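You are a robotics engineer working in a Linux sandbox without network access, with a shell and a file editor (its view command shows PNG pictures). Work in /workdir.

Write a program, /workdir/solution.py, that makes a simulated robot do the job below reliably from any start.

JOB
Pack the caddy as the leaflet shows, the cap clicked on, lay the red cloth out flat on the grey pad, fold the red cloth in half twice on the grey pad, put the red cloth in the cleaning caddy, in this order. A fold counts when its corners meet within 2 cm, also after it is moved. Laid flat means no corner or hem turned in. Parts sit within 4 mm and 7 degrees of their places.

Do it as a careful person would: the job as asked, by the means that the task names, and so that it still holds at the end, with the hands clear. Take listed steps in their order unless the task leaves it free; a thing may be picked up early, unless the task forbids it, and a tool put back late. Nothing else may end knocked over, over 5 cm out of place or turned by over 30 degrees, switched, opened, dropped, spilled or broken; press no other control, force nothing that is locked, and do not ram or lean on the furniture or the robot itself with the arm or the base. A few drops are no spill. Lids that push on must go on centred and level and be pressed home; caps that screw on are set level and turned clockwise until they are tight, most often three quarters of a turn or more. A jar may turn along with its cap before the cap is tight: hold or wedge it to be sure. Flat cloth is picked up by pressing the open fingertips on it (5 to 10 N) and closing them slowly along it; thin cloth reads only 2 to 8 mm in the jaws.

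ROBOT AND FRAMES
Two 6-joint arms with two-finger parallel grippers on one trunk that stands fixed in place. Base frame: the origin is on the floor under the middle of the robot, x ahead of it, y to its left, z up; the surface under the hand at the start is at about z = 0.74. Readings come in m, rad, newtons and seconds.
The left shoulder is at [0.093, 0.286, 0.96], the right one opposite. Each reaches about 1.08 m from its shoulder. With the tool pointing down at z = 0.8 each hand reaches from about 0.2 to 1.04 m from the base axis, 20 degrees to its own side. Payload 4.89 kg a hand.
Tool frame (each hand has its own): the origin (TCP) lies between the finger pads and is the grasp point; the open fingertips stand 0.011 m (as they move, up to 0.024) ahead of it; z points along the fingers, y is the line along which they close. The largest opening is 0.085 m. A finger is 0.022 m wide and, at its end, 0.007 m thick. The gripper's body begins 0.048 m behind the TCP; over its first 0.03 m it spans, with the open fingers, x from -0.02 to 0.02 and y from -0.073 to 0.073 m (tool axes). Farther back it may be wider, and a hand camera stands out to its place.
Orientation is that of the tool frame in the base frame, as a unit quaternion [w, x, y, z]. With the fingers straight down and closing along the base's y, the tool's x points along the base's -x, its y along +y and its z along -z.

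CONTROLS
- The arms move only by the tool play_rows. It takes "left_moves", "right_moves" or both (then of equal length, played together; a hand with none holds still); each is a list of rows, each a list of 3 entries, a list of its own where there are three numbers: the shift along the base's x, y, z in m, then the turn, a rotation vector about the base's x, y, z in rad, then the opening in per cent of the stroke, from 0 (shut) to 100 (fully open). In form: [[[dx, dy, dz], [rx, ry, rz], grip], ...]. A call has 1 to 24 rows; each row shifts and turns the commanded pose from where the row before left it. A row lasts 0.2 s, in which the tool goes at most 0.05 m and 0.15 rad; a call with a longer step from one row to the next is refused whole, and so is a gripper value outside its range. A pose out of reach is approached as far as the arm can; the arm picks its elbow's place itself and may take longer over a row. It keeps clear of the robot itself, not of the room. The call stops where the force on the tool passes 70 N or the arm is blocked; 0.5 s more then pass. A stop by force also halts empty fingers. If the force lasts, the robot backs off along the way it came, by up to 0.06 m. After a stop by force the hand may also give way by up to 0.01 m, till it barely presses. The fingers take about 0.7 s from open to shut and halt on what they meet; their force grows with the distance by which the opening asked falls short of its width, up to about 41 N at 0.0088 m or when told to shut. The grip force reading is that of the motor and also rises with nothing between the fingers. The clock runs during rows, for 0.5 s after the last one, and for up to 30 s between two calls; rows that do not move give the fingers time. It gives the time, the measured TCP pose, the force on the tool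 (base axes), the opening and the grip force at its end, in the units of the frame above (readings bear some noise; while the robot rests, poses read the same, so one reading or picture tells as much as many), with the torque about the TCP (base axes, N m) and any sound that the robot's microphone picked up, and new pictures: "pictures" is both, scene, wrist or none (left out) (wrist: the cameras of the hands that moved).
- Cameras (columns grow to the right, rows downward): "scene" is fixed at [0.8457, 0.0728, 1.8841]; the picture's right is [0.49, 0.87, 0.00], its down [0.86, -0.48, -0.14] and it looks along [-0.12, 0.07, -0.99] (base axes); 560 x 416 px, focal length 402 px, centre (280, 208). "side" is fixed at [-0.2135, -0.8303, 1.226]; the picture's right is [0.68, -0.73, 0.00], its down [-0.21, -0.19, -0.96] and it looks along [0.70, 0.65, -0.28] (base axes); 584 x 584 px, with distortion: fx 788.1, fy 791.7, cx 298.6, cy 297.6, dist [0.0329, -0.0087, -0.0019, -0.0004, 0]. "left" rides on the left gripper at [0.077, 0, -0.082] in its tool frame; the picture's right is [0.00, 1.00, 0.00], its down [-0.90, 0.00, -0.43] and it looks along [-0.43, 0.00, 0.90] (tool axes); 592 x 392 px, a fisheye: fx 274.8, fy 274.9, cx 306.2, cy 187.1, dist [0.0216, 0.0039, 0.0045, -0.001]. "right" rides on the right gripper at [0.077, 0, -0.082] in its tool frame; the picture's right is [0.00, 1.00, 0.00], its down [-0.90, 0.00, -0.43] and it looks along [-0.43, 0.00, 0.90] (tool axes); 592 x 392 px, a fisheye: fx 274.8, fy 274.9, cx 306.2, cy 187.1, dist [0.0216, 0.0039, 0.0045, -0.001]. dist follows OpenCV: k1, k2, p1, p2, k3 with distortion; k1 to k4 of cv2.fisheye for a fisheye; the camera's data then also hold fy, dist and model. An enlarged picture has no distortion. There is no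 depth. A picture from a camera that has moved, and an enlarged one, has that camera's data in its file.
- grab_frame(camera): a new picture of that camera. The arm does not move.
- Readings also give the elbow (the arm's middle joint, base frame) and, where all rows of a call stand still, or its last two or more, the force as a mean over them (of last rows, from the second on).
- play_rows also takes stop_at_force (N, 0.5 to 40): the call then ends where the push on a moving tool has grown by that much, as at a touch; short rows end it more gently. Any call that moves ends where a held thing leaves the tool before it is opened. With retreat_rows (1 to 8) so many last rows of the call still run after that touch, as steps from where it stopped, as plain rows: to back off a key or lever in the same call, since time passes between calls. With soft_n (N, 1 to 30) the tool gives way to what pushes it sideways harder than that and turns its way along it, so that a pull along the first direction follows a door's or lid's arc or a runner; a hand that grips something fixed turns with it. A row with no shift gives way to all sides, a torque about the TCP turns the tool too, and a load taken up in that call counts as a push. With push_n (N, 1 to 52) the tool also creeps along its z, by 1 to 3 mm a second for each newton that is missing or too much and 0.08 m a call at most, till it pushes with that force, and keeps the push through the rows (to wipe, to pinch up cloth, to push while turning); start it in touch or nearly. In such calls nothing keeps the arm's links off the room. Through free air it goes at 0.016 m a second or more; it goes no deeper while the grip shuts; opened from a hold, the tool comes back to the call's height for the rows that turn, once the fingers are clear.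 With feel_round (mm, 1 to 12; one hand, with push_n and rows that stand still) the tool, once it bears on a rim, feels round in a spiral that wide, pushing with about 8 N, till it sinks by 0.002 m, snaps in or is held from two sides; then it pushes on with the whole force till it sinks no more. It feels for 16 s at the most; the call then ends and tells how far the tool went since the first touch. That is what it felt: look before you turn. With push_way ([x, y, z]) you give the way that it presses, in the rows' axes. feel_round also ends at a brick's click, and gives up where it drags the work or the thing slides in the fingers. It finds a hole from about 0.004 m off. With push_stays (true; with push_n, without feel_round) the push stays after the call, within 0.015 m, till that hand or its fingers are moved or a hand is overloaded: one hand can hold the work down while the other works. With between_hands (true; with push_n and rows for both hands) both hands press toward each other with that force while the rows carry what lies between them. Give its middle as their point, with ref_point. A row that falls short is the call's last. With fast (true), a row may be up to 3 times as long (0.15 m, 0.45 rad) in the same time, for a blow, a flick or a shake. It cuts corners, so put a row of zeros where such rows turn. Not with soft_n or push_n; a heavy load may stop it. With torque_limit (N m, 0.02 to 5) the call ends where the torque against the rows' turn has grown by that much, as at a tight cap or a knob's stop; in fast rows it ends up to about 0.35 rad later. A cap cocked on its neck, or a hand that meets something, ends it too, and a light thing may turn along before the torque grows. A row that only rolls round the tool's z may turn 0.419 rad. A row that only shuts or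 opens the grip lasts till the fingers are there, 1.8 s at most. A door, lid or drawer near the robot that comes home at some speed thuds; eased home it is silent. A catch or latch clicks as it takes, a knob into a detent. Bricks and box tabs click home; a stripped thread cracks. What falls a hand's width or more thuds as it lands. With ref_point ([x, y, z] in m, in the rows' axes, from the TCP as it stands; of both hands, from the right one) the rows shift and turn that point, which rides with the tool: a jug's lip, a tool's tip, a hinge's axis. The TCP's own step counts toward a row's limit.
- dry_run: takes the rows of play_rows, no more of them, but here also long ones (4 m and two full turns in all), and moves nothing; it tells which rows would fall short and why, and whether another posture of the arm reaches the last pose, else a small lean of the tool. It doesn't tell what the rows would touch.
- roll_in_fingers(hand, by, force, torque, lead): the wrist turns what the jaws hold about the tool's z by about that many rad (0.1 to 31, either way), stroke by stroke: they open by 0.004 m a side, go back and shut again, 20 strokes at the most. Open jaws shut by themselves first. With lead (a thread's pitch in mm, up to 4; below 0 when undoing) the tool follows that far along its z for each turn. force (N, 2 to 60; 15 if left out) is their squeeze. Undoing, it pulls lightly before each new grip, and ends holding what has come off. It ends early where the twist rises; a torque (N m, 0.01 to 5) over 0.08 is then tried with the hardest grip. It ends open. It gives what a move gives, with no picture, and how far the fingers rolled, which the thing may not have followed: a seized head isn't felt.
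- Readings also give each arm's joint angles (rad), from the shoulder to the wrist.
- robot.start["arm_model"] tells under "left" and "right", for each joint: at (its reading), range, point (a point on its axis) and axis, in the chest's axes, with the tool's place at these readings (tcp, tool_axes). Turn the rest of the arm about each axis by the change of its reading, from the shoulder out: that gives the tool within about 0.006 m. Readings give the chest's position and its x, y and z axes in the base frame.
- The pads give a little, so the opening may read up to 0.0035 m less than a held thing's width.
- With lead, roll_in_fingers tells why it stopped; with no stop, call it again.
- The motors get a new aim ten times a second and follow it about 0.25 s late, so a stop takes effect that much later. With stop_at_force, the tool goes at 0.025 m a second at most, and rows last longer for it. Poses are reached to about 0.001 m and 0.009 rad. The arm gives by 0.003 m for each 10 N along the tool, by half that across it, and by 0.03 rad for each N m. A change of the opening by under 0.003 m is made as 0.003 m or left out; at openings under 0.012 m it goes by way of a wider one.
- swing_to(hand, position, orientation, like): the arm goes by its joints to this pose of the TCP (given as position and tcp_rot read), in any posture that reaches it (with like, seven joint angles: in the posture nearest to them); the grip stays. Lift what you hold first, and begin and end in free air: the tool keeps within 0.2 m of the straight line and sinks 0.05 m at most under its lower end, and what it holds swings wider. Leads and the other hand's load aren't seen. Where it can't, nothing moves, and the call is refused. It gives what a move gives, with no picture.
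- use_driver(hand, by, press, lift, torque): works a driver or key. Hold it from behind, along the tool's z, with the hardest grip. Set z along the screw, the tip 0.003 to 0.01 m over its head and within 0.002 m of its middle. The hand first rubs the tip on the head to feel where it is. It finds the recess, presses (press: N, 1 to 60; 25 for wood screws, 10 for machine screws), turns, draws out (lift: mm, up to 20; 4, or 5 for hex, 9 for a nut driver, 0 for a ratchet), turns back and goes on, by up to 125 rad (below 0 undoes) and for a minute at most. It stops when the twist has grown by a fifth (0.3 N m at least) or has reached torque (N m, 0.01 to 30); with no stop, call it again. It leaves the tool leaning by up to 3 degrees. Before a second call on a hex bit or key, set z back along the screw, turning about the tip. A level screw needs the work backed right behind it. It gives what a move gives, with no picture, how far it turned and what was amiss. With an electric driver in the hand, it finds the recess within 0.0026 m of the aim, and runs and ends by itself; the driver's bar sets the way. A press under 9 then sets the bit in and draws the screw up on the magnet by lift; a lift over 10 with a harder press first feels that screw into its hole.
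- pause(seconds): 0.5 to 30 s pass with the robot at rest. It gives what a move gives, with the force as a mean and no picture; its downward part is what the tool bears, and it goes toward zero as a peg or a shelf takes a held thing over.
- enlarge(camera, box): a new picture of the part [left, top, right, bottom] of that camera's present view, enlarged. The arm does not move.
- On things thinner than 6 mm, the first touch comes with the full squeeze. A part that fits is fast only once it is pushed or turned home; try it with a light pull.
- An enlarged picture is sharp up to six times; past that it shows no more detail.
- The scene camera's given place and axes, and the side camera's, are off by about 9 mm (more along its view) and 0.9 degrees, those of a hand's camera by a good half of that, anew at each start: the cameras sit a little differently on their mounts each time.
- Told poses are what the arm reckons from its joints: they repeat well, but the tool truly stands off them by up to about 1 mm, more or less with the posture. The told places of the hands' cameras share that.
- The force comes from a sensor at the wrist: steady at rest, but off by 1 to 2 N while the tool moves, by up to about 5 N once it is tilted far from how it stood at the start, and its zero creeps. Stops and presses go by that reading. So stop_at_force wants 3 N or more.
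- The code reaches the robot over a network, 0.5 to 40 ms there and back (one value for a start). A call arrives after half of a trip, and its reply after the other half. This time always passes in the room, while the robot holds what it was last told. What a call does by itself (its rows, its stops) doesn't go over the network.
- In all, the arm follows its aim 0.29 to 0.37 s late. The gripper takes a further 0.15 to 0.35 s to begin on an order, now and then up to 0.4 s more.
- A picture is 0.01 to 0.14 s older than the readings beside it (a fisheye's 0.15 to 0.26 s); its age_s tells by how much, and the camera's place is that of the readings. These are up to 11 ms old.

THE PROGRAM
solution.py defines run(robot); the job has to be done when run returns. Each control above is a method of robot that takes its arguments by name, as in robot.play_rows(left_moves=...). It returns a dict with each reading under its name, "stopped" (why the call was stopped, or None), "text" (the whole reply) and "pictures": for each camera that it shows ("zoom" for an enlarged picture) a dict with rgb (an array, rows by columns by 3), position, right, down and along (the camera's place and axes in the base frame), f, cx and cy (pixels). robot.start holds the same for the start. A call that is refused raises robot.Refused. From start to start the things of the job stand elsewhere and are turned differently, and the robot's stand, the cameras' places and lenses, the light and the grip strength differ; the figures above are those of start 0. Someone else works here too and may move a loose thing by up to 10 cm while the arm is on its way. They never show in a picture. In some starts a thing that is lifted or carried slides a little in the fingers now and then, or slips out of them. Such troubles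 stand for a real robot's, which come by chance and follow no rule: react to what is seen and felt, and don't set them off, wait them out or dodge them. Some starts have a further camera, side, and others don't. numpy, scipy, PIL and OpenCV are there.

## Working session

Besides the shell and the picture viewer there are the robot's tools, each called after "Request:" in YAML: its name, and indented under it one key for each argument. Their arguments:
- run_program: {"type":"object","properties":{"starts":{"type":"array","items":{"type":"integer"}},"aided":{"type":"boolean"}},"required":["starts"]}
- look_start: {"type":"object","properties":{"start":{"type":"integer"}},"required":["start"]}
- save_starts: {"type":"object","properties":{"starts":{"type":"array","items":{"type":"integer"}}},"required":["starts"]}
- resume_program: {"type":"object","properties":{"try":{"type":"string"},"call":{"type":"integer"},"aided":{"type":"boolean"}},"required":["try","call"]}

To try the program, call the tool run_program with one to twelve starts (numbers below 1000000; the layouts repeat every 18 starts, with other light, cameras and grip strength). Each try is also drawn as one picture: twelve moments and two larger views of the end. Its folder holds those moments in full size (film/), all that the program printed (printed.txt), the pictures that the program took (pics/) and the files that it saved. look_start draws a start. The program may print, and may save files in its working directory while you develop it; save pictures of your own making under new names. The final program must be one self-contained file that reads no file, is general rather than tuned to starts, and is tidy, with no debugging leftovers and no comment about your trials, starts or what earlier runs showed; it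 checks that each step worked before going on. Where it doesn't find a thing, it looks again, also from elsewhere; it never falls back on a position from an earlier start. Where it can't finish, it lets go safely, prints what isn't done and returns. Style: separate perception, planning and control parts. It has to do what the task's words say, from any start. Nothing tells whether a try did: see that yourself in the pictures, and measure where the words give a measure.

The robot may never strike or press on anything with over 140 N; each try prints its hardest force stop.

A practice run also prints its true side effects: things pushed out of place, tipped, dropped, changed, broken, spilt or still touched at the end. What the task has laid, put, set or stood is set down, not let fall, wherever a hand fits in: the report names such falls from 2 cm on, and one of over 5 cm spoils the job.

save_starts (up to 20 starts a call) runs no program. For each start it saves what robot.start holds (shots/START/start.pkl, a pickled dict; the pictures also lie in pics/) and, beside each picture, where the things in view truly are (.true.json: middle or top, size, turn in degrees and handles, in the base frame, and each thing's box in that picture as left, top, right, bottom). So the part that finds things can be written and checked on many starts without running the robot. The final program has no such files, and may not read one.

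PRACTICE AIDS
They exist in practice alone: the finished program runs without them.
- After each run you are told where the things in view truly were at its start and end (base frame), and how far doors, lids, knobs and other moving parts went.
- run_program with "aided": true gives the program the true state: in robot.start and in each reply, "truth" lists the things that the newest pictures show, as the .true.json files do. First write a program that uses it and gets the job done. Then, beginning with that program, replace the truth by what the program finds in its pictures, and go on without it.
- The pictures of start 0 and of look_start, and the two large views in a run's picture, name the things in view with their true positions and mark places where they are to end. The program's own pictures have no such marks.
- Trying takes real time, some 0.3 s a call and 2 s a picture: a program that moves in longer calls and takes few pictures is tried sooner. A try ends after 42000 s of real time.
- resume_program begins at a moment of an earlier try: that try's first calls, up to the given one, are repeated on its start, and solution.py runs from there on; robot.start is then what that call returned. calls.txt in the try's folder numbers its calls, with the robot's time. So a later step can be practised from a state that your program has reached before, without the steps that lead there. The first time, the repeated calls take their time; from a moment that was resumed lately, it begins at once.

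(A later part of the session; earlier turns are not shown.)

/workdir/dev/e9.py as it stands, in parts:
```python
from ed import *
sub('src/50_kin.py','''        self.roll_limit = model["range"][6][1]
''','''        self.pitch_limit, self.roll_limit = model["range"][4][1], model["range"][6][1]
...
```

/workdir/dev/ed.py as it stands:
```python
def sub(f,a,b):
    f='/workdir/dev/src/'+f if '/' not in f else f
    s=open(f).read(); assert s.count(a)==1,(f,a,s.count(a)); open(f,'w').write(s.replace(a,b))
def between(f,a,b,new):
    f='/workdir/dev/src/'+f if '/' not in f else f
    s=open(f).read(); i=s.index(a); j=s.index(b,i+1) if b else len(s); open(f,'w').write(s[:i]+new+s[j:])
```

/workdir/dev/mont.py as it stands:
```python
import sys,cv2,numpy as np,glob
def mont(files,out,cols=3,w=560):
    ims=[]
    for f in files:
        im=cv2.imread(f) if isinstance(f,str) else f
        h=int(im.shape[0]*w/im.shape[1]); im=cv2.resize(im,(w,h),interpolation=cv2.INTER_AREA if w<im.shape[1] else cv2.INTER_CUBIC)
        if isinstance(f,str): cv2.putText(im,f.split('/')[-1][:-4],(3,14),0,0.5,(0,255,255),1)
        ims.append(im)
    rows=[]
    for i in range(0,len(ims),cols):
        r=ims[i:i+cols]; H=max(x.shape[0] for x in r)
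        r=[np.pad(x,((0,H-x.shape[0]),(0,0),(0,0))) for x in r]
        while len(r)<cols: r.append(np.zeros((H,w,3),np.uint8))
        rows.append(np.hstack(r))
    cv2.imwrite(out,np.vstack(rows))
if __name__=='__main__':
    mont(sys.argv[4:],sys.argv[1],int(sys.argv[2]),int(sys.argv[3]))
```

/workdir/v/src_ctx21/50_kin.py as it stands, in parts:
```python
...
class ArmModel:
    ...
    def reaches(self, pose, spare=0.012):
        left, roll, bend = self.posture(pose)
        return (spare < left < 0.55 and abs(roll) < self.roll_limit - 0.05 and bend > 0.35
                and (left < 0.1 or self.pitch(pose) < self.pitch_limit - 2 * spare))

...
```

```bash
cd /workdir/dev; python3 - <<'E'
from ed import *
sub('50_kin.py','''        return (spare < left < 0.55 and abs(roll) < self.roll_limit - 0.05 and bend > 0.35
''','''        return (spare < left < 0.56 - spare and abs(roll) < self.roll_limit - 8 * spare and bend > 0.31 + 5 * spare
''')
E
cat seq.py; python3 seq.py 050_start94 | cut -c1-260
```

```text
import sys,re
for l in open('/workdir/runs/%s/log.txt'%sys.argv[1]):
    if l.startswith('SHEET'):
        m=re.match(r'SHEET (\d+) +area (\S+) true (\S+) (\[.*\]) hems (\[.*\]) t(\d+)',l); print('\nS%s a%s t%s'%(m[1],m[2][1:],m[6]),end=' ')
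    elif l.startswith('  QUAD') and 'len' in l: print(re.sub(r'\.|  +',' ',l[l.index('len'):].strip()).replace('  ',' '),end=' ')
    elif l.startswith('  PLAN'): print('PLAN'+('1' if l.count('yaw')==1 else '')+(' FLIP' if 'FLIP' in l else ''),end=' ')
    elif l.startswith('  HUNG'): print('span',l.split()[2],end=' ')
    elif l.startswith('  PINCHED'): print('p',re.findall(r'gap (\S+)',l),end=' ')
    elif l.startswith(('  SMOOTH','TROUBLE','CHECKPOINT','FOLD')): print(l.strip()[:90],end=' ')
CHECKPOINT begin t 77.7 pics 12 real 71 TROUBLE stopped in row 15 (left hand): the held thing left the tool; the commanded pose is CHECKPOINT bottle t 151.3 pics 29 real 159 CHECKPOINT cap t 223.5 pics 42 real 234 CHECKPOINT eraser t 301.0 pics 53 real 313 TRO
S1 a.161 t379 len [212 65 225 79 ] blunt [28 5 1 7 ] ragged 24 PLAN FLIP p ['7.6', '4.6'] span 0.201 
S3 a.059 t421 len [ 99 66 109 60 ] blunt [0 0 0 9 ] ragged 11 
S4 a.260 t437 len [279 71 201 173 ] blunt [10 20 22 12 ] ragged 44 PLAN FLIP p ['4.6', '4.2'] span 0.239 
S6 a.132 t481 len [143 116 134 55 ] blunt [0 0 0 0 ] ragged 13 
S7 a.273 t496 len [266 119 239 121 ] blunt [ 3 35 5 52 ] ragged 43 PLAN FLIP p ['4.2', '4.2'] span 0.272 
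S9 a.205 t539 len [269 165 154 105 ] blunt [0 8 0 5 ] ragged 18 
S10 a.302 t555 len [329 160 267 61 ] blunt [ 4 35 46 8 ] ragged 36 PLAN FLIP p ['1.5', '1.9'] p ['4.6', '1.9'] span 0.126 
S12 a.042 t610 len [62 80 78 76 ] blunt [0 0 0 0 ] ragged 5 
S13 a.261 t628 len [325 99 246 107 ] blunt [34 1 26 12 ] ragged 31 PLAN FLIP p ['2.7', '3.0'] span 0.070 
S15 a.204 t689 len [263 106 190 109 ] blunt [12 3 19 40 ] ragged 37 PLAN1 p ['10.6'] 
S16 a.318 t730 len [233 165 219 114 ] blunt [19 33 33 3 ] ragged 25 PLAN p ['3.4', '1.9'] span 0.233 
S18 a.160 t768 len [359 147 204 596 ] blunt [0 4 0 0 ] ragged 24 
S19 a.379 t781 len [160 208 319 148 ] blunt [14 28 33 1 ] ragged 23 PLAN FLIP p ['2.7', '2.3'] span 0.116 
S21 a.130 t831 len [ 85 175 109 215 ] blunt [ 1 19 0 0 ] ragged 14 
S22 a.468 t846 len [212 198 230 215 ] blunt [ 8 19 19 8 ] ragged 64 PLAN p ['4.9', '1.9'] span 0.173 
S24 a.382 t893 len [263 219 239 245 ] blunt [ 5 19 0 0 ] ragged 104 
S25 a.724 t908 len [258 235 248 273 ] blunt [ 4 14 5 0 ] ragged 11 PLAN p ['1.9', '1.9'] span 0.133 
S27 a.351 t959 len [206 204 288 171 ] blunt [ 4 20 0 0 ] ragged 55 
S28 a.710 t974 len [231 234 361 409 ] blunt [11 24 17 0 ] ragged 18 PLAN p ['1.9', '3.0'] span 0.108 
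S30 a.155 t1024 len [145 146 200 124 ] blunt [8 3 5 0 ] ragged 35 
S31 a.478 t1038 len [169 261 221 198 ] blunt [12 13 0 23 ] ragged 35 PLAN p ['1.9', '1.9'] span 0.115 
S33 a.330 t1085 len [209 186 210 150 ] blunt [11 19 0 0 ] ragged 33 
S34 a.637 t1099 len [211 256 281 334 ] blunt [10 22 12 0 ] ragged 20 PLAN FLIP p ['2.7', '4.2'] span 0.078 
S36 a.088 t1145 len [116 223 31 135 ] blunt [ 0 21 1 0 ] ragged 7 
S37 a.290 t1162 len [144 215 194 174 ] blunt [30 59 3 23 ] ragged 52 PLAN FLIP p ['2.7', '2.7'] span 0.249 
S39 a.172 t1204 len [103 117 168 142 ] blunt [19 0 0 0 ] ragged 16 
S40 a.346 t1216 len [226 96 336 182 ] blunt [27 8 36 20 ] ragged 29 PLAN p ['2.7', '2.7'] span 0.239 
S42 a.199 t1253 len [ 81 121 203 179 ] blunt [1 0 0 0 ] ragged 14 
S43 a.399 t1270 len [278 59 361 201 ] blunt [32 4 24 29 ] ragged 34 PLAN FLIP p ['1.9', '2.3'] span 0.188 
S45 a.293 t1319 len [234 225 300 217 ] blunt [14 21 0 0 ] ragged 108 
S46 a.604 t1335 len [245 207 268 220 ] blunt [20 17 8 5 ] ragged 14 PLAN p ['4.6', '1.9'] span 0.124 
S48 a.280 t1382 len [198 221 236 208 ] blunt [13 0 0 0 ] ragged 10 
S49 a.577 t1395 len [212 277 251 219 ] blunt [23 2 0 10 ] ragged 17 PLAN FLIP p ['2.7', '4.6'] span 0.240 
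S51 a.230 t1432 len [ 92 176 188 181 ] blunt [33 7 0 9 ] ragged 27 
S52 a.387 t1446 len [255 103 265 241 ] blunt [ 5 4 0 48 ] ragged 25 PLAN p ['3.0', '6.5'] span 0.224 
S54 a.216 t1478 len [ 83 186 174 176 ] blunt [19 8 0 3 ] ragged 15 
S55 a.388 t1491 len [ 35 299 354 197 ] blunt [16 8 42 23 ] ragged 17 PLAN FLIP p ['2.7', '4.6'] span 0.067 
S57 a.042 t1531 len [ 37 87 53 129 ] blunt [0 3 0 0 ] ragged 7 
S58 a.225 t1546 len [258 35 287 141 ] blunt [17 0 0 14 ] ragged 19 PLAN1 p ['3.4'] 
S59 a.205 t1584 len [168 155 183 96 ] blunt [16 0 39 10 ] ragged 19 PLAN p ['2.3', '1.9'] span 0.232 
S61 a.228 t1631 len [150 163 158 148 ] blunt [3 1 0 5 ] ragged 15 
S62 a.470 t1644 len [229 187 308 158 ] blunt [22 2 21 17 ] ragged 15 PLAN FLIP p ['4.6', '2.7'] span 0.271 
S64 a.235 t1682 len [139 135 219 156 ] blunt [47 0 0 5 ] ragged 39 
S65 a.465 t1698 len [297 166 319 160 ] blunt [36 30 21 12 ] ragged 26 PLAN FLIP p ['3.0', '1.9'] span 0.332 
S67 a.236 t1736 len [ 57 154 300 236 ] blunt [ 2 30 0 0 ] ragged 24 
S68 a.484 t1752 len [315 148 330 167 ] blunt [59 39 29 31 ] ragged 40 PLAN p ['3.0', '2.3'] span 0.309 
S70 a.313 t1789 len [167 156 263 149 ] blunt [25 0 0 16 ] ragged 23 
S71 a.501 t1805 len [243 222 359 146 ] blunt [21 32 39 24 ] ragged 28 PLAN p ['1.9', '3.0'] span 0.066 
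S73 a.203 t1852 len [173 127 236 112 ] blunt [14 33 15 0 ] ragged 27 
S74 a.480 t1866 len [226 228 178 221 ] blunt [34 27 11 0 ] ragged 25 PLAN1 p ['2.3'] 
S75 a.322 t1910 len [130 197 363 176 ] blunt [ 5 68 10 41 ] ragged 55 PLAN p ['7.2', '3.4'] span 0.225 
S77 a.189 t1944 len [126 155 169 123 ] blunt [10 8 0 7 ] ragged 56 
S78 a.436 t1957 len [164 183 369 183 ] blunt [14 1 19 44 ] ragged 18 PLAN p ['2.7', '3.4'] span 0.236 
S80 a.242 t1992 len [391 307 32 104 ] blunt [ 0 48 3 0 ] ragged 84 
S81 a.492 t2005 len [291 254 344 38 ] blunt [26 7 25 1 ] ragged 32 PLAN p ['3.4', '2.7'] span 0.233 
S83 a.229 t2038 len [153 189 182 127 ] blunt [5 0 0 0 ] ragged 33 
S84 a.471 t2050 len [256 230 293 103 ] blunt [19 6 26 0 ] ragged 18 PLAN FLIP p ['1.9', '2.7'] span 0.174 
S86 a.069 t2099 len [ 71 120 72 94 ] blunt [0 0 0 0 ] ragged 10 
S87 a.387 t2113 len [295 225 259 40 ] blunt [ 5 25 4 9 ] ragged 16 PLAN p ['2.7', '4.2'] span 0.221 
S89 a.250 t2156 len [198 384 407 183 ] blunt [10 9 0 1 ] ragged 81 
S90 a.573 t2170 len [215 234 272 213 ] blunt [35 18 9 7 ] ragged 42 PLAN p ['3.4', '3.4'] span 0.152 
S92 a.125 t2215 len [186 203 151 103 ] blunt [ 0 21 1 0 ] ragged 41 
S93 a.573 t2230 len [238 210 281 183 ] blunt [ 4 11 4 14 ] ragged 24 PLAN 
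```

```bash
cd /workdir/dev; D=../runs/050_start94; python3 mont.py ../v/a.png 4 400 $(for n in 01 04 07 10 13 15 16 19 22 25 28 31 34 37 40 43; do echo $D/sheet$n.png; done); python3 mont.py ../v/b.png 4 400 $(for n in 46 49 52 55 58 59 62 65 68 71 74 75 78 81 84 90; do echo $D/sheet$n.png; done); grep -n "def inspected" -A32 dbg.py
```

```text
131:def inspected(f, sheet):
132-    sheet_seen(f.rig, sheet); f.sheet = sheet; f.shown = NSHEET[0]
133-    try:
134-        q = Quad(sheet)
135-        log('  QUAD', (q.corners[:, :2] * 1000).round().astype(int).tolist(), 'len', (q.lengths * 1000).round(), 'blunt', (q.blunt * 1000).round(), 'ragged %.0f' % (1000 * q.ragged))
136-    except Exception as e: log('  QUAD failed', e)
137-def debug_start(robot):
138-    import os, re
139-    note(robot.start); cwd = os.getcwd(); m = re.search(r'start(\d+)', cwd)
140-    key = np.round(robot.start['pictures']['scene']['position'], 4).tolist()
141-    n = min(KEYS, key=lambda k: np.linalg.norm(np.array(KEYS[k]) - key)) if KEYS else -1
142-    LIMIT[0] = TIME_LIMIT
143-    log('START', n, cwd, key)
144-KEYS, VARIANTS, TIME_LIMIT = {}, {}, 1300
```

View /workdir/v/a.png

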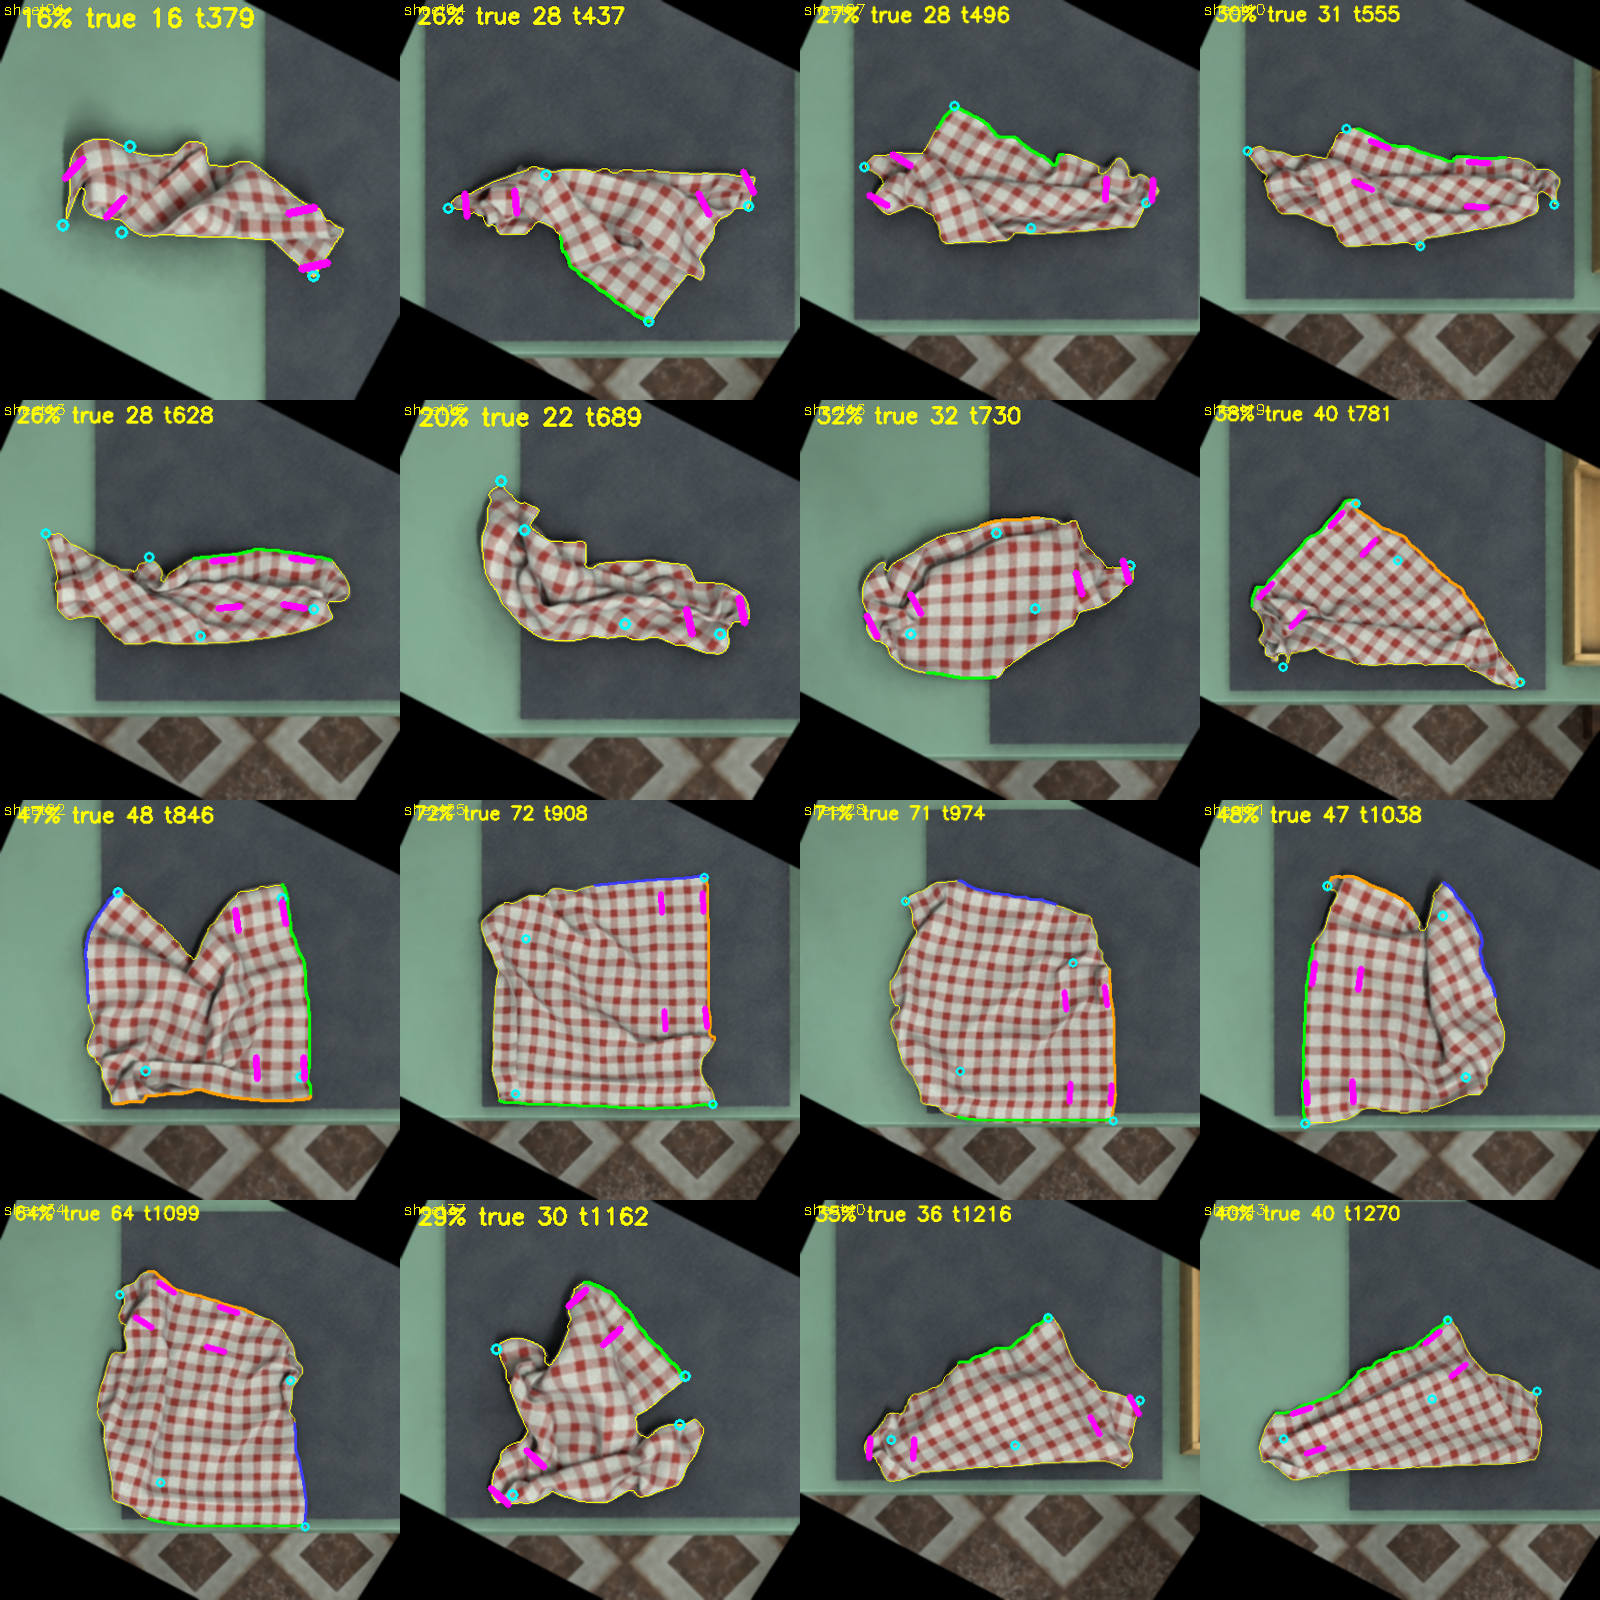

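View /workdir/v/b.png

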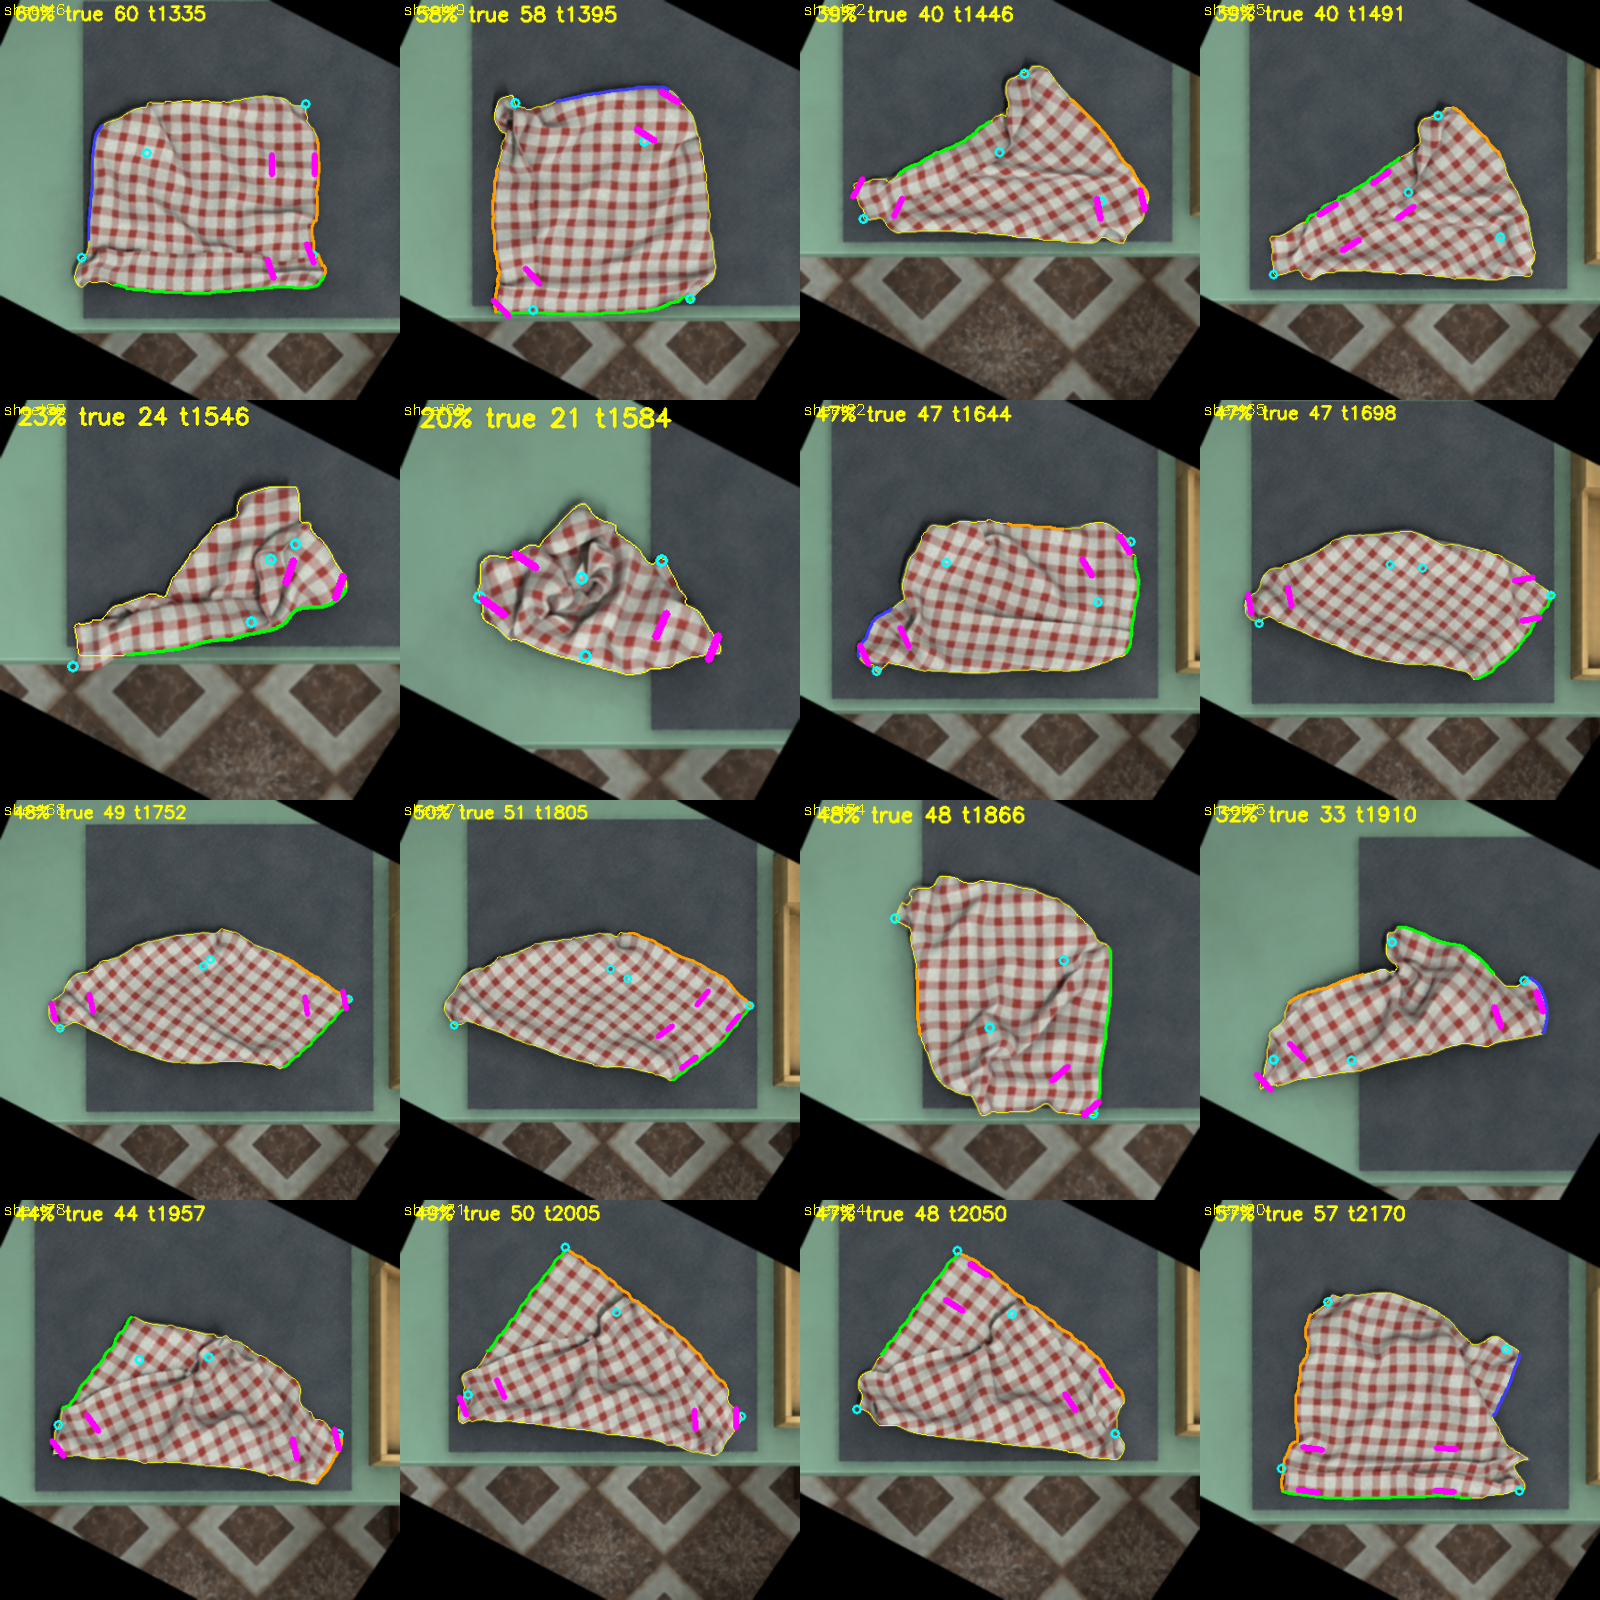

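```bash
cd /workdir/dev; D=../runs/050_start102; awk '/CHECKPOINT fold2/{f=1} f{print} /TROUBLE afresh/{exit}' $D/log.txt | cut -c1-260; ls $D | grep -E "tip|shot" | head -40
```

```text
CHECKPOINT fold2 t 705.0 pics 89 real 1899
  corners off 0.0050322362602075055
    t710.0 19  l [ 0.7923 -0.0009  0.8008] gap 70.7 gf 0 F [ 0.2  1.3 -0.2]  
    t712.1 4 {'stop_at_force': 5.0} l [ 0.7909 -0.001   0.7644] gap 70.7 gf 0 F [-0.9  1.3  0.6]  
    t714.0 6 {'push_n': 3.0} l [ 0.7913 -0.0006  0.7598] gap 70.7 gf 0 F [-1.9  1.7  3.5]  
  press left F 3.5 off -37 z 0.7442
    t718.0 16  l [0.726  0.0429 0.7597] gap 71.1 gf 1 F [ 1.5 -0.8  3.8]  
  SHOT shoved 0.25 [[579, 114, 739], [592, 105, 741], [573, 109, 749], [572, 106, 734]] 0.769 ['l gap 71.1 gf 1', 'r gap 22.4 gf 0']
    t719.9 1  l [0.7323 0.0442 0.7606] gap 70.7 gf 0 F [-0.3  1.3  0. ]  
    t720.8 1  l [0.7328 0.0437 0.8028] gap 70.7 gf 0 F [-1.1  2.1 -0.3]  
    t724.7 16  l [0.4491 0.4988 1.0492] gap 70.7 gf 0 F [-0.4  1.9 -0.5]  
  caddy fits [np.float64(0.91), np.float64(0.93)]
overview caddy err [-0.5  0.4 -0.4] yaw -0.1/-90.0 heap (array([0.6625, 0.04  , 0.7706]), array([0.0725, 0.06  , 0.03  ]))
SHEET 19  area 0.211 true 0.25 [[579, 114, 739], [592, 105, 741], [573, 109, 749], [572, 106, 734]] hems ['276/204', '150/116', '127/116'] t726 real 1940
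  QUAD [[719, -33], [723, 116], [597, 110], [597, -36]] len [149. 126. 147. 122.] blunt [2. 7. 0. 0.] ragged 6
  jut 0.020560750826498886 skew -1.3774631033753362
    t731.8 30  r [ 0.5501 -0.0038  0.8144] gap 50.3 gf 0 F [ 1.6  0.3 -1.9]  
    t733.7 30  r [0.5132 0.0682 0.7393] gap 50.3 gf 0 F [ 2.1  0.5 -1.8]  
    t736.4 5 {'stop_at_force': 6.0} r [0.5631 0.0673 0.739 ] gap 50.3 gf 0 F [ 1.4  0.7 -1.6]  
    t741.0 14  r [0.5646 0.0674 0.7448] gap 14.3 gf 0 F [ 1.6  0.5 -1.8]  
    t743.6 1  r [0.5635 0.0682 0.7455] gap 3.1 gf 42 F [2.1 0.2 0.8]  
    t744.5 1  r [0.5635 0.0682 0.7454] gap 3.1 gf 42 F [2.2 0.2 1.2]  
  PINCHED ['r gap 3.1 gf 42']
  SHOT clamp 0.25 [[577, 114, 741], [590, 106, 741], [573, 109, 755], [568, 106, 746]] 0.766 ['l gap 70.7 gf 0', 'r gap 3.1 gf 42']
    t747.4 1  r [0.5638 0.0681 0.7442] gap 50.3 gf 0 F [ 1.7  0.6 -1.4]  
    t749.1 5  r [0.514  0.0687 0.7452] gap 50.3 gf 0 F [ 2.6  0.6 -1.3]  
    t750.0 1  r [0.5125 0.0687 0.7382] gap 50.3 gf 0 F [ 2.   0.3 -1.5]  
    t752.7 5 {'stop_at_force': 6.0} r [0.5638 0.0679 0.7388] gap 50.3 gf 0 F [ 1.6  0.7 -1.4]  
    t757.3 14  r [0.5638 0.0679 0.7451] gap 14.3 gf 0 F [ 1.8  1.  -1.5]  
    t759.6 1  r [0.5641 0.0677 0.7456] gap 3.1 gf 42 F [2.6 0.4 1.3]  
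    t760.5 1  r [0.5642 0.0677 0.7455] gap 3.1 gf 42 F [2.5 0.8 1.4]  
  PINCHED ['r gap 3.1 gf 42']
  SHOT clamp 0.25 [[577, 114, 741], [590, 106, 741], [572, 108, 755], [568, 107, 746]] 0.766 ['l gap 70.7 gf 0', 'r gap 3.1 gf 42']
    t763.1 1  r [0.5642 0.0675 0.7442] gap 50.3 gf 0 F [ 1.9  0.7 -1.6]  
    t764.8 5  r [0.5137 0.0691 0.745 ] gap 50.3 gf 0 F [ 2.   0.6 -1.4]  
TROUBLE afresh the fingers did not catch all plies
tip14_001_side_down.png
tip15_002_l_open.png
tip15_003_l_combed.png
tip15_004_side_clamp.png
tip15_005_side_mid.png
tip16_006_side_over.png
tip18_007_side_shoved.png
tip19_008_r_open.png
tip19_009_r_combed.png
tip19_010_side_clamp.png
tip19_011_r_open.png
tip19_012_r_combed.png
tip19_013_side_clamp.png
tip85_014_side_wrung.png
tip90_015_side_wrung.png
tip95_016_side_down.png
tip96_017_l_open.png
tip96_018_l_combed.png
tip96_019_side_clamp.png
tip96_020_side_mid.png
tip97_021_side_over.png
```

```bash
cd /workdir/dev; D=../runs/050_start98; awk '/CHECKPOINT fold1/{f=1} f{print}' $D/log.txt | cut -c1-240; ls $D | grep -E "tip|shot" | head -40
```

```text
CHECKPOINT fold1 t 649.0 pics 86 real 1290
    t650.4 3  l [ 0.5173 -0.1104  0.7381] gap 50.0 gf 0 F [ 3.5 -1.5 -2.5]  
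    t653.0 5 {'stop_at_force': 6.0} l [ 0.5669 -0.1103  0.7377] gap 49.7 gf 0 F [ 3.6 -0.3 -2.1]  
    t659.4 23  l [ 0.5614 -0.1589  0.744 ] gap 13.5 gf 0 F [ 3.2 -1.4 -1. ]  
    t662.0 1  l [ 0.561  -0.1574  0.744 ] gap 2.7 gf 21 F [ 3.8 -1.3 -2. ]  
    t662.8 1  l [ 0.561  -0.1574  0.7439] gap 2.7 gf 20 F [ 3.5 -1.4 -2.1]  
  PINCHED ['l gap 2.7 gf 20']
  SHOT clamp 0.51 [[651, 113, 745], [650, 112, 746], [562, -169, 745], [560, -167, 744]] 0.763 ['l gap 2.7 gf 20', 'r gap 2.4 gf 20']
    t667.4 14  r [ 0.742  -0.0732  0.8756] gap 2.4 gf 20 F [-2.1 -0.3  1.2] l [ 0.6058 -0.0271  0.8735] gap 2.7 gf 21 F [ 6.3 -2.7 -2.4]  
  SHOT mid 0.29 [[647, 111, 745], [645, 110, 746], [610, -28, 883], [607, -28, 881]] 0.884 ['l gap 2.7 gf 22', 'r gap 2.4 gf 20']
SHEET 14  area 0.302 true 0.29 [[647, 111, 745], [645, 110, 746], [610, -28, 883], [607, -28, 881]] hems ['169/136', '149/129', '112/89'] t668 real 1414
  QUAD [[743, -122], [789, 82], [644, 113], [606, -48]] len [209. 148. 165. 156.] blunt [4. 0. 3. 0.] ragged 12
  crept [0.6489 0.1147 0.7462] [0.6452 0.1124 0.7462] 5.587412626951579
    t672.0 14  r [0.7776 0.0539 0.7775] gap 2.7 gf 21 F [-2.1 -1.3  0.9] l [0.6449 0.0994 0.7723] gap 2.7 gf 21 F [ 4.1 -1.9 -0.1]  
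  SHOT over 0.25 [[649, 115, 745], [648, 114, 746], [650, 105, 770], [649, 105, 771]] 0.772 ['l gap 2.7 gf 21', 'r gap 2.7 gf 20']
    t674.7 5  r [0.7768 0.0551 0.7822] gap 21.6 gf 0 F [ 1.1 -1.7  0.5]  
    t676.6 6  r [0.8037 0.0438 0.7945] gap 21.6 gf 0 F [ 0.9 -1.2  0.7]  
    t677.4 1  r [0.8031 0.0451 0.8334] gap 21.6 gf 0 F [ 0.9 -1.3  0.3]  
    t679.1 5  l [0.6452 0.1003 0.78  ] gap 21.6 gf 0 F [ 1.7 -0.4 -1.3]  
    t681.0 6  l [0.6195 0.1095 0.792 ] gap 21.6 gf 0 F [ 1.9 -0.6 -1.2]  
    t681.8 1  l [0.6181 0.1089 0.8317] gap 21.6 gf 0 F [ 1.2 -0.7 -1.6]  
    t685.4 14  l [0.45   0.4992 1.0504] gap 21.6 gf 0 F [-0.4  0.1 -0.2]  
    t690.1 20  r [ 0.449  -0.4995  1.0498] gap 21.6 gf 0 F [0.3 0.  0.5]  
  caddy fits [np.float64(0.97), np.float64(0.97)]
overview caddy err [ 0.2 -0.6  0.7] yaw 0.1/-90.0 heap (array([0.6992, 0.0337, 0.7702]), array([0.0711, 0.078 , 0.03  ]))
SHEET 15  area 0.239 true 0.25 [[648, 115, 745], [647, 115, 746], [649, 115, 755], [648, 116, 757]] hems ['150/133', '149/112', '143/110', '139/98'] t691 real 1493
  QUAD [[759, -50], [789, 85], [646, 116], [612, -20]] len [138. 146. 140. 151.] blunt [0. 1. 2. 3.] ragged 4
SHEET 16  area 0.239 true 0.25 [[648, 115, 745], [647, 115, 746], [649, 115, 755], [648, 116, 757]] hems ['150/133', '149/112', '143/110', '139/98'] t691 real 1493
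  QUAD [[759, -50], [789, 85], [646, 116], [612, -20]] len [138. 146. 140. 151.] blunt [0. 1. 2. 3.] ragged 4
FOLD 2 pairs 01 1 12 9 23 2 30 12 02 10 13 11
CHECKPOINT fold2 t 691.1 pics 92 real 1493
  corners off 0.003737434217577291
    t696.1 19  l [0.7944 0.0131 0.8005] gap 69.9 gf 0 F [-0.8  0.3  0.1]  
    t698.2 4 {'stop_at_force': 5.0} l [0.7946 0.0134 0.7636] gap 69.7 gf 0 F [-0.8  0.5  0.3]  
    t700.1 6 {'push_n': 3.0} l [0.7949 0.0132 0.7602] gap 69.9 gf 1 F [-1.3  1.1  3.7]  
  press left F 3.7 off -43 z 0.7443
    t704.0 16  l [0.7209 0.0407 0.76  ] gap 69.9 gf 1 F [1.8 0.6 2.6]  
  SHOT shoved 0.25 [[574, 109, 729], [572, 108, 729], [569, 110, 745], [567, 110, 746]] 0.766 ['l gap 69.9 gf 1', 'r gap 21.6 gf 0']
    t705.9 1  l [0.7281 0.0411 0.7621] gap 69.9 gf 0 F [-0.6  0.5  0.5]  
    t706.8 1  l [0.7283 0.0408 0.8024] gap 69.9 gf 0 F [-0.3  0.8  0.2]  
    t710.7 16  l [0.4496 0.4991 1.0502] gap 69.9 gf 0 F [-0.2  0.4  0. ]  
  caddy fits [np.float64(0.97), np.float64(0.96)]
overview caddy err [ 0.2 -0.6  0.8] yaw 0.1/-90.0 heap (array([0.6575, 0.04  , 0.7702]), array([0.0725, 0.055 , 0.03  ]))
SHEET 17  area 0.191 true 0.25 [[574, 109, 729], [572, 108, 729], [569, 110, 745], [567, 110, 747]] hems ['139/119', '138/99', '124/99', '118/89'] t712 real 1529
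  QUAD [[710, -29], [711, 109], [593, 110], [593, -31]] len [138. 118. 141. 117.] blunt [1. 0. 0. 0.] ragged 4
  jut 0.02690886843485618 skew -0.2839468702504355
    t717.8 29  r [0.5447 0.0039 0.806 ] gap 49.7 gf 0 F [-1.3  3.2  2.6]  
    t719.5 29  r [0.5117 0.0626 0.7378] gap 49.7 gf 0 F [-1.   3.6  2.9]  
    t722.1 5 {'stop_at_force': 6.0} r [0.5628 0.0631 0.7382] gap 49.7 gf 0 F [-1.1  3.7  2.5]  
    t726.6 14  r [0.5632 0.063  0.7445] gap 13.5 gf 0 F [-1.6  3.3  2.9]  
    t729.2 1  r [0.5631 0.0629 0.7443] gap 5.7 gf 4 F [-1.4  3.6  3.4]  
    t730.1 1  r [0.5631 0.0629 0.7444] gap 5.7 gf 4 F [-1.4  3.4  3.4]  
  PINCHED ['r gap 5.7 gf 4']
  SHOT clamp 0.24 [[570, 107, 735], [569, 106, 737], [590, 115, 743], [568, 110, 751]] 0.769 ['l gap 69.9 gf 0', 'r gap 5.7 gf 4']
    t736.7 28  r [ 0.7066 -0.1231  0.9149] gap 5.1 gf 4 F [-0.2 -0.3  0.2]  
    t738.1 28  r [ 0.7201 -0.1974  0.9168] gap 5.1 gf 4 F [0.4 0.  0. ]  
  SHOT ferry 0.09 [[679, -207, 911], [678, -205, 910], [667, -203, 889], [673, -187, 910]] 0.914 ['l gap 69.9 gf 0', 'r gap 5.1 gf 4']
  tracked 0.8 err [0.2 0.2 0.8] yaw -0.1/-90.0
    t744.4 19  r [ 0.7219 -0.4083  0.7761] gap 4.9 gf 21 F [0.6 2.7 4.9]  
  SHOT down 0.21 [[681, -413, 765], [680, -412, 765], [667, -392, 758], [679, -401, 783]] 0.788 ['l gap 69.9 gf 0', 'r gap 4.9 gf 20']
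    t747.1 5  r [ 0.7216 -0.4099  0.7794] gap 21.9 gf 0 F [ 0.8 -0.2  1.3]  
    t749.0 6  r [ 0.722  -0.427   0.7991] gap 21.9 gf 0 F [0.5 0.2 1.5]  
    t749.8 1  r [ 0.721  -0.4265  0.8407] gap 21.9 gf 0 F [0.6 0.2 1.2]  
    t752.5 10  r [ 0.4499 -0.5004  1.0493] gap 21.9 gf 0 F [0.2 0.2 0.6]  
  caddy fits [np.float64(0.97), np.float64(0.97)]
overview caddy err [ 0.2 -0.5  1. ] yaw 0.1/-90.0 heap (array([ 0.7355, -0.3452,  0.7702]), array([0.0658, 0.0753, 0.03  ]))
SHEET 18  area 0.220 true 0.22 [[681, -421, 747], [680, -420, 748], [665, -398, 755], [674, -418, 762]] hems ['162/108', '152/105', '130/97', '77/57'] t754 real 1672
  QUAD [[809, -423], [795, -270], [675, -276], [675, -426]] len [154. 120. 150. 134.] blunt [4. 0. 2. 4.] ragged 6
  SHOT stowed 0.22 [[681, -421, 747], [680, -420, 748], [665, -398, 755], [674, -418, 762]] 0.777 ['l gap 69.9 gf 0', 'r gap 21.9 gf 0']
STOWED pairs 01 2 12 28 23 23 30 17 02 29 13 15
CHECKPOINT stowed t 755.1 pics 101 real 1673
tip12_001_side_down.png
tip13_002_l_open.png
tip13_003_l_combed.png
tip13_004_side_clamp.png
tip13_005_side_mid.png
tip14_006_side_over.png
tip16_007_side_shoved.png
tip17_008_r_open.png
tip17_009_r_combed.png
tip17_010_side_clamp.png
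tip17_011_side_ferry.png
tip17_012_side_down.png
tip18_013_side_stowed.png
```

```bash
cd /workdir/dev; A=../runs/050_start102; B=../runs/050_start98; python3 mont.py ../v/a.png 4 440 $A/sheet17.png $A/tip18_007_side_shoved.png $A/tip19_008_r_open.png $A/tip19_009_r_combed.png $A/sheet19.png $A/tip19_010_side_clamp.png $A/tip19_011_r_open.png $A/tip19_012_r_combed.png $B/tip16_007_side_shoved.png $B/tip17_008_r_open.png $B/tip17_009_r_combed.png $B/tip17_010_side_clamp.png $B/tip17_011_side_ferry.png $B/tip17_012_side_down.png $B/tip18_013_side_stowed.png $B/sheet18.png
```

```text
(no output)
```

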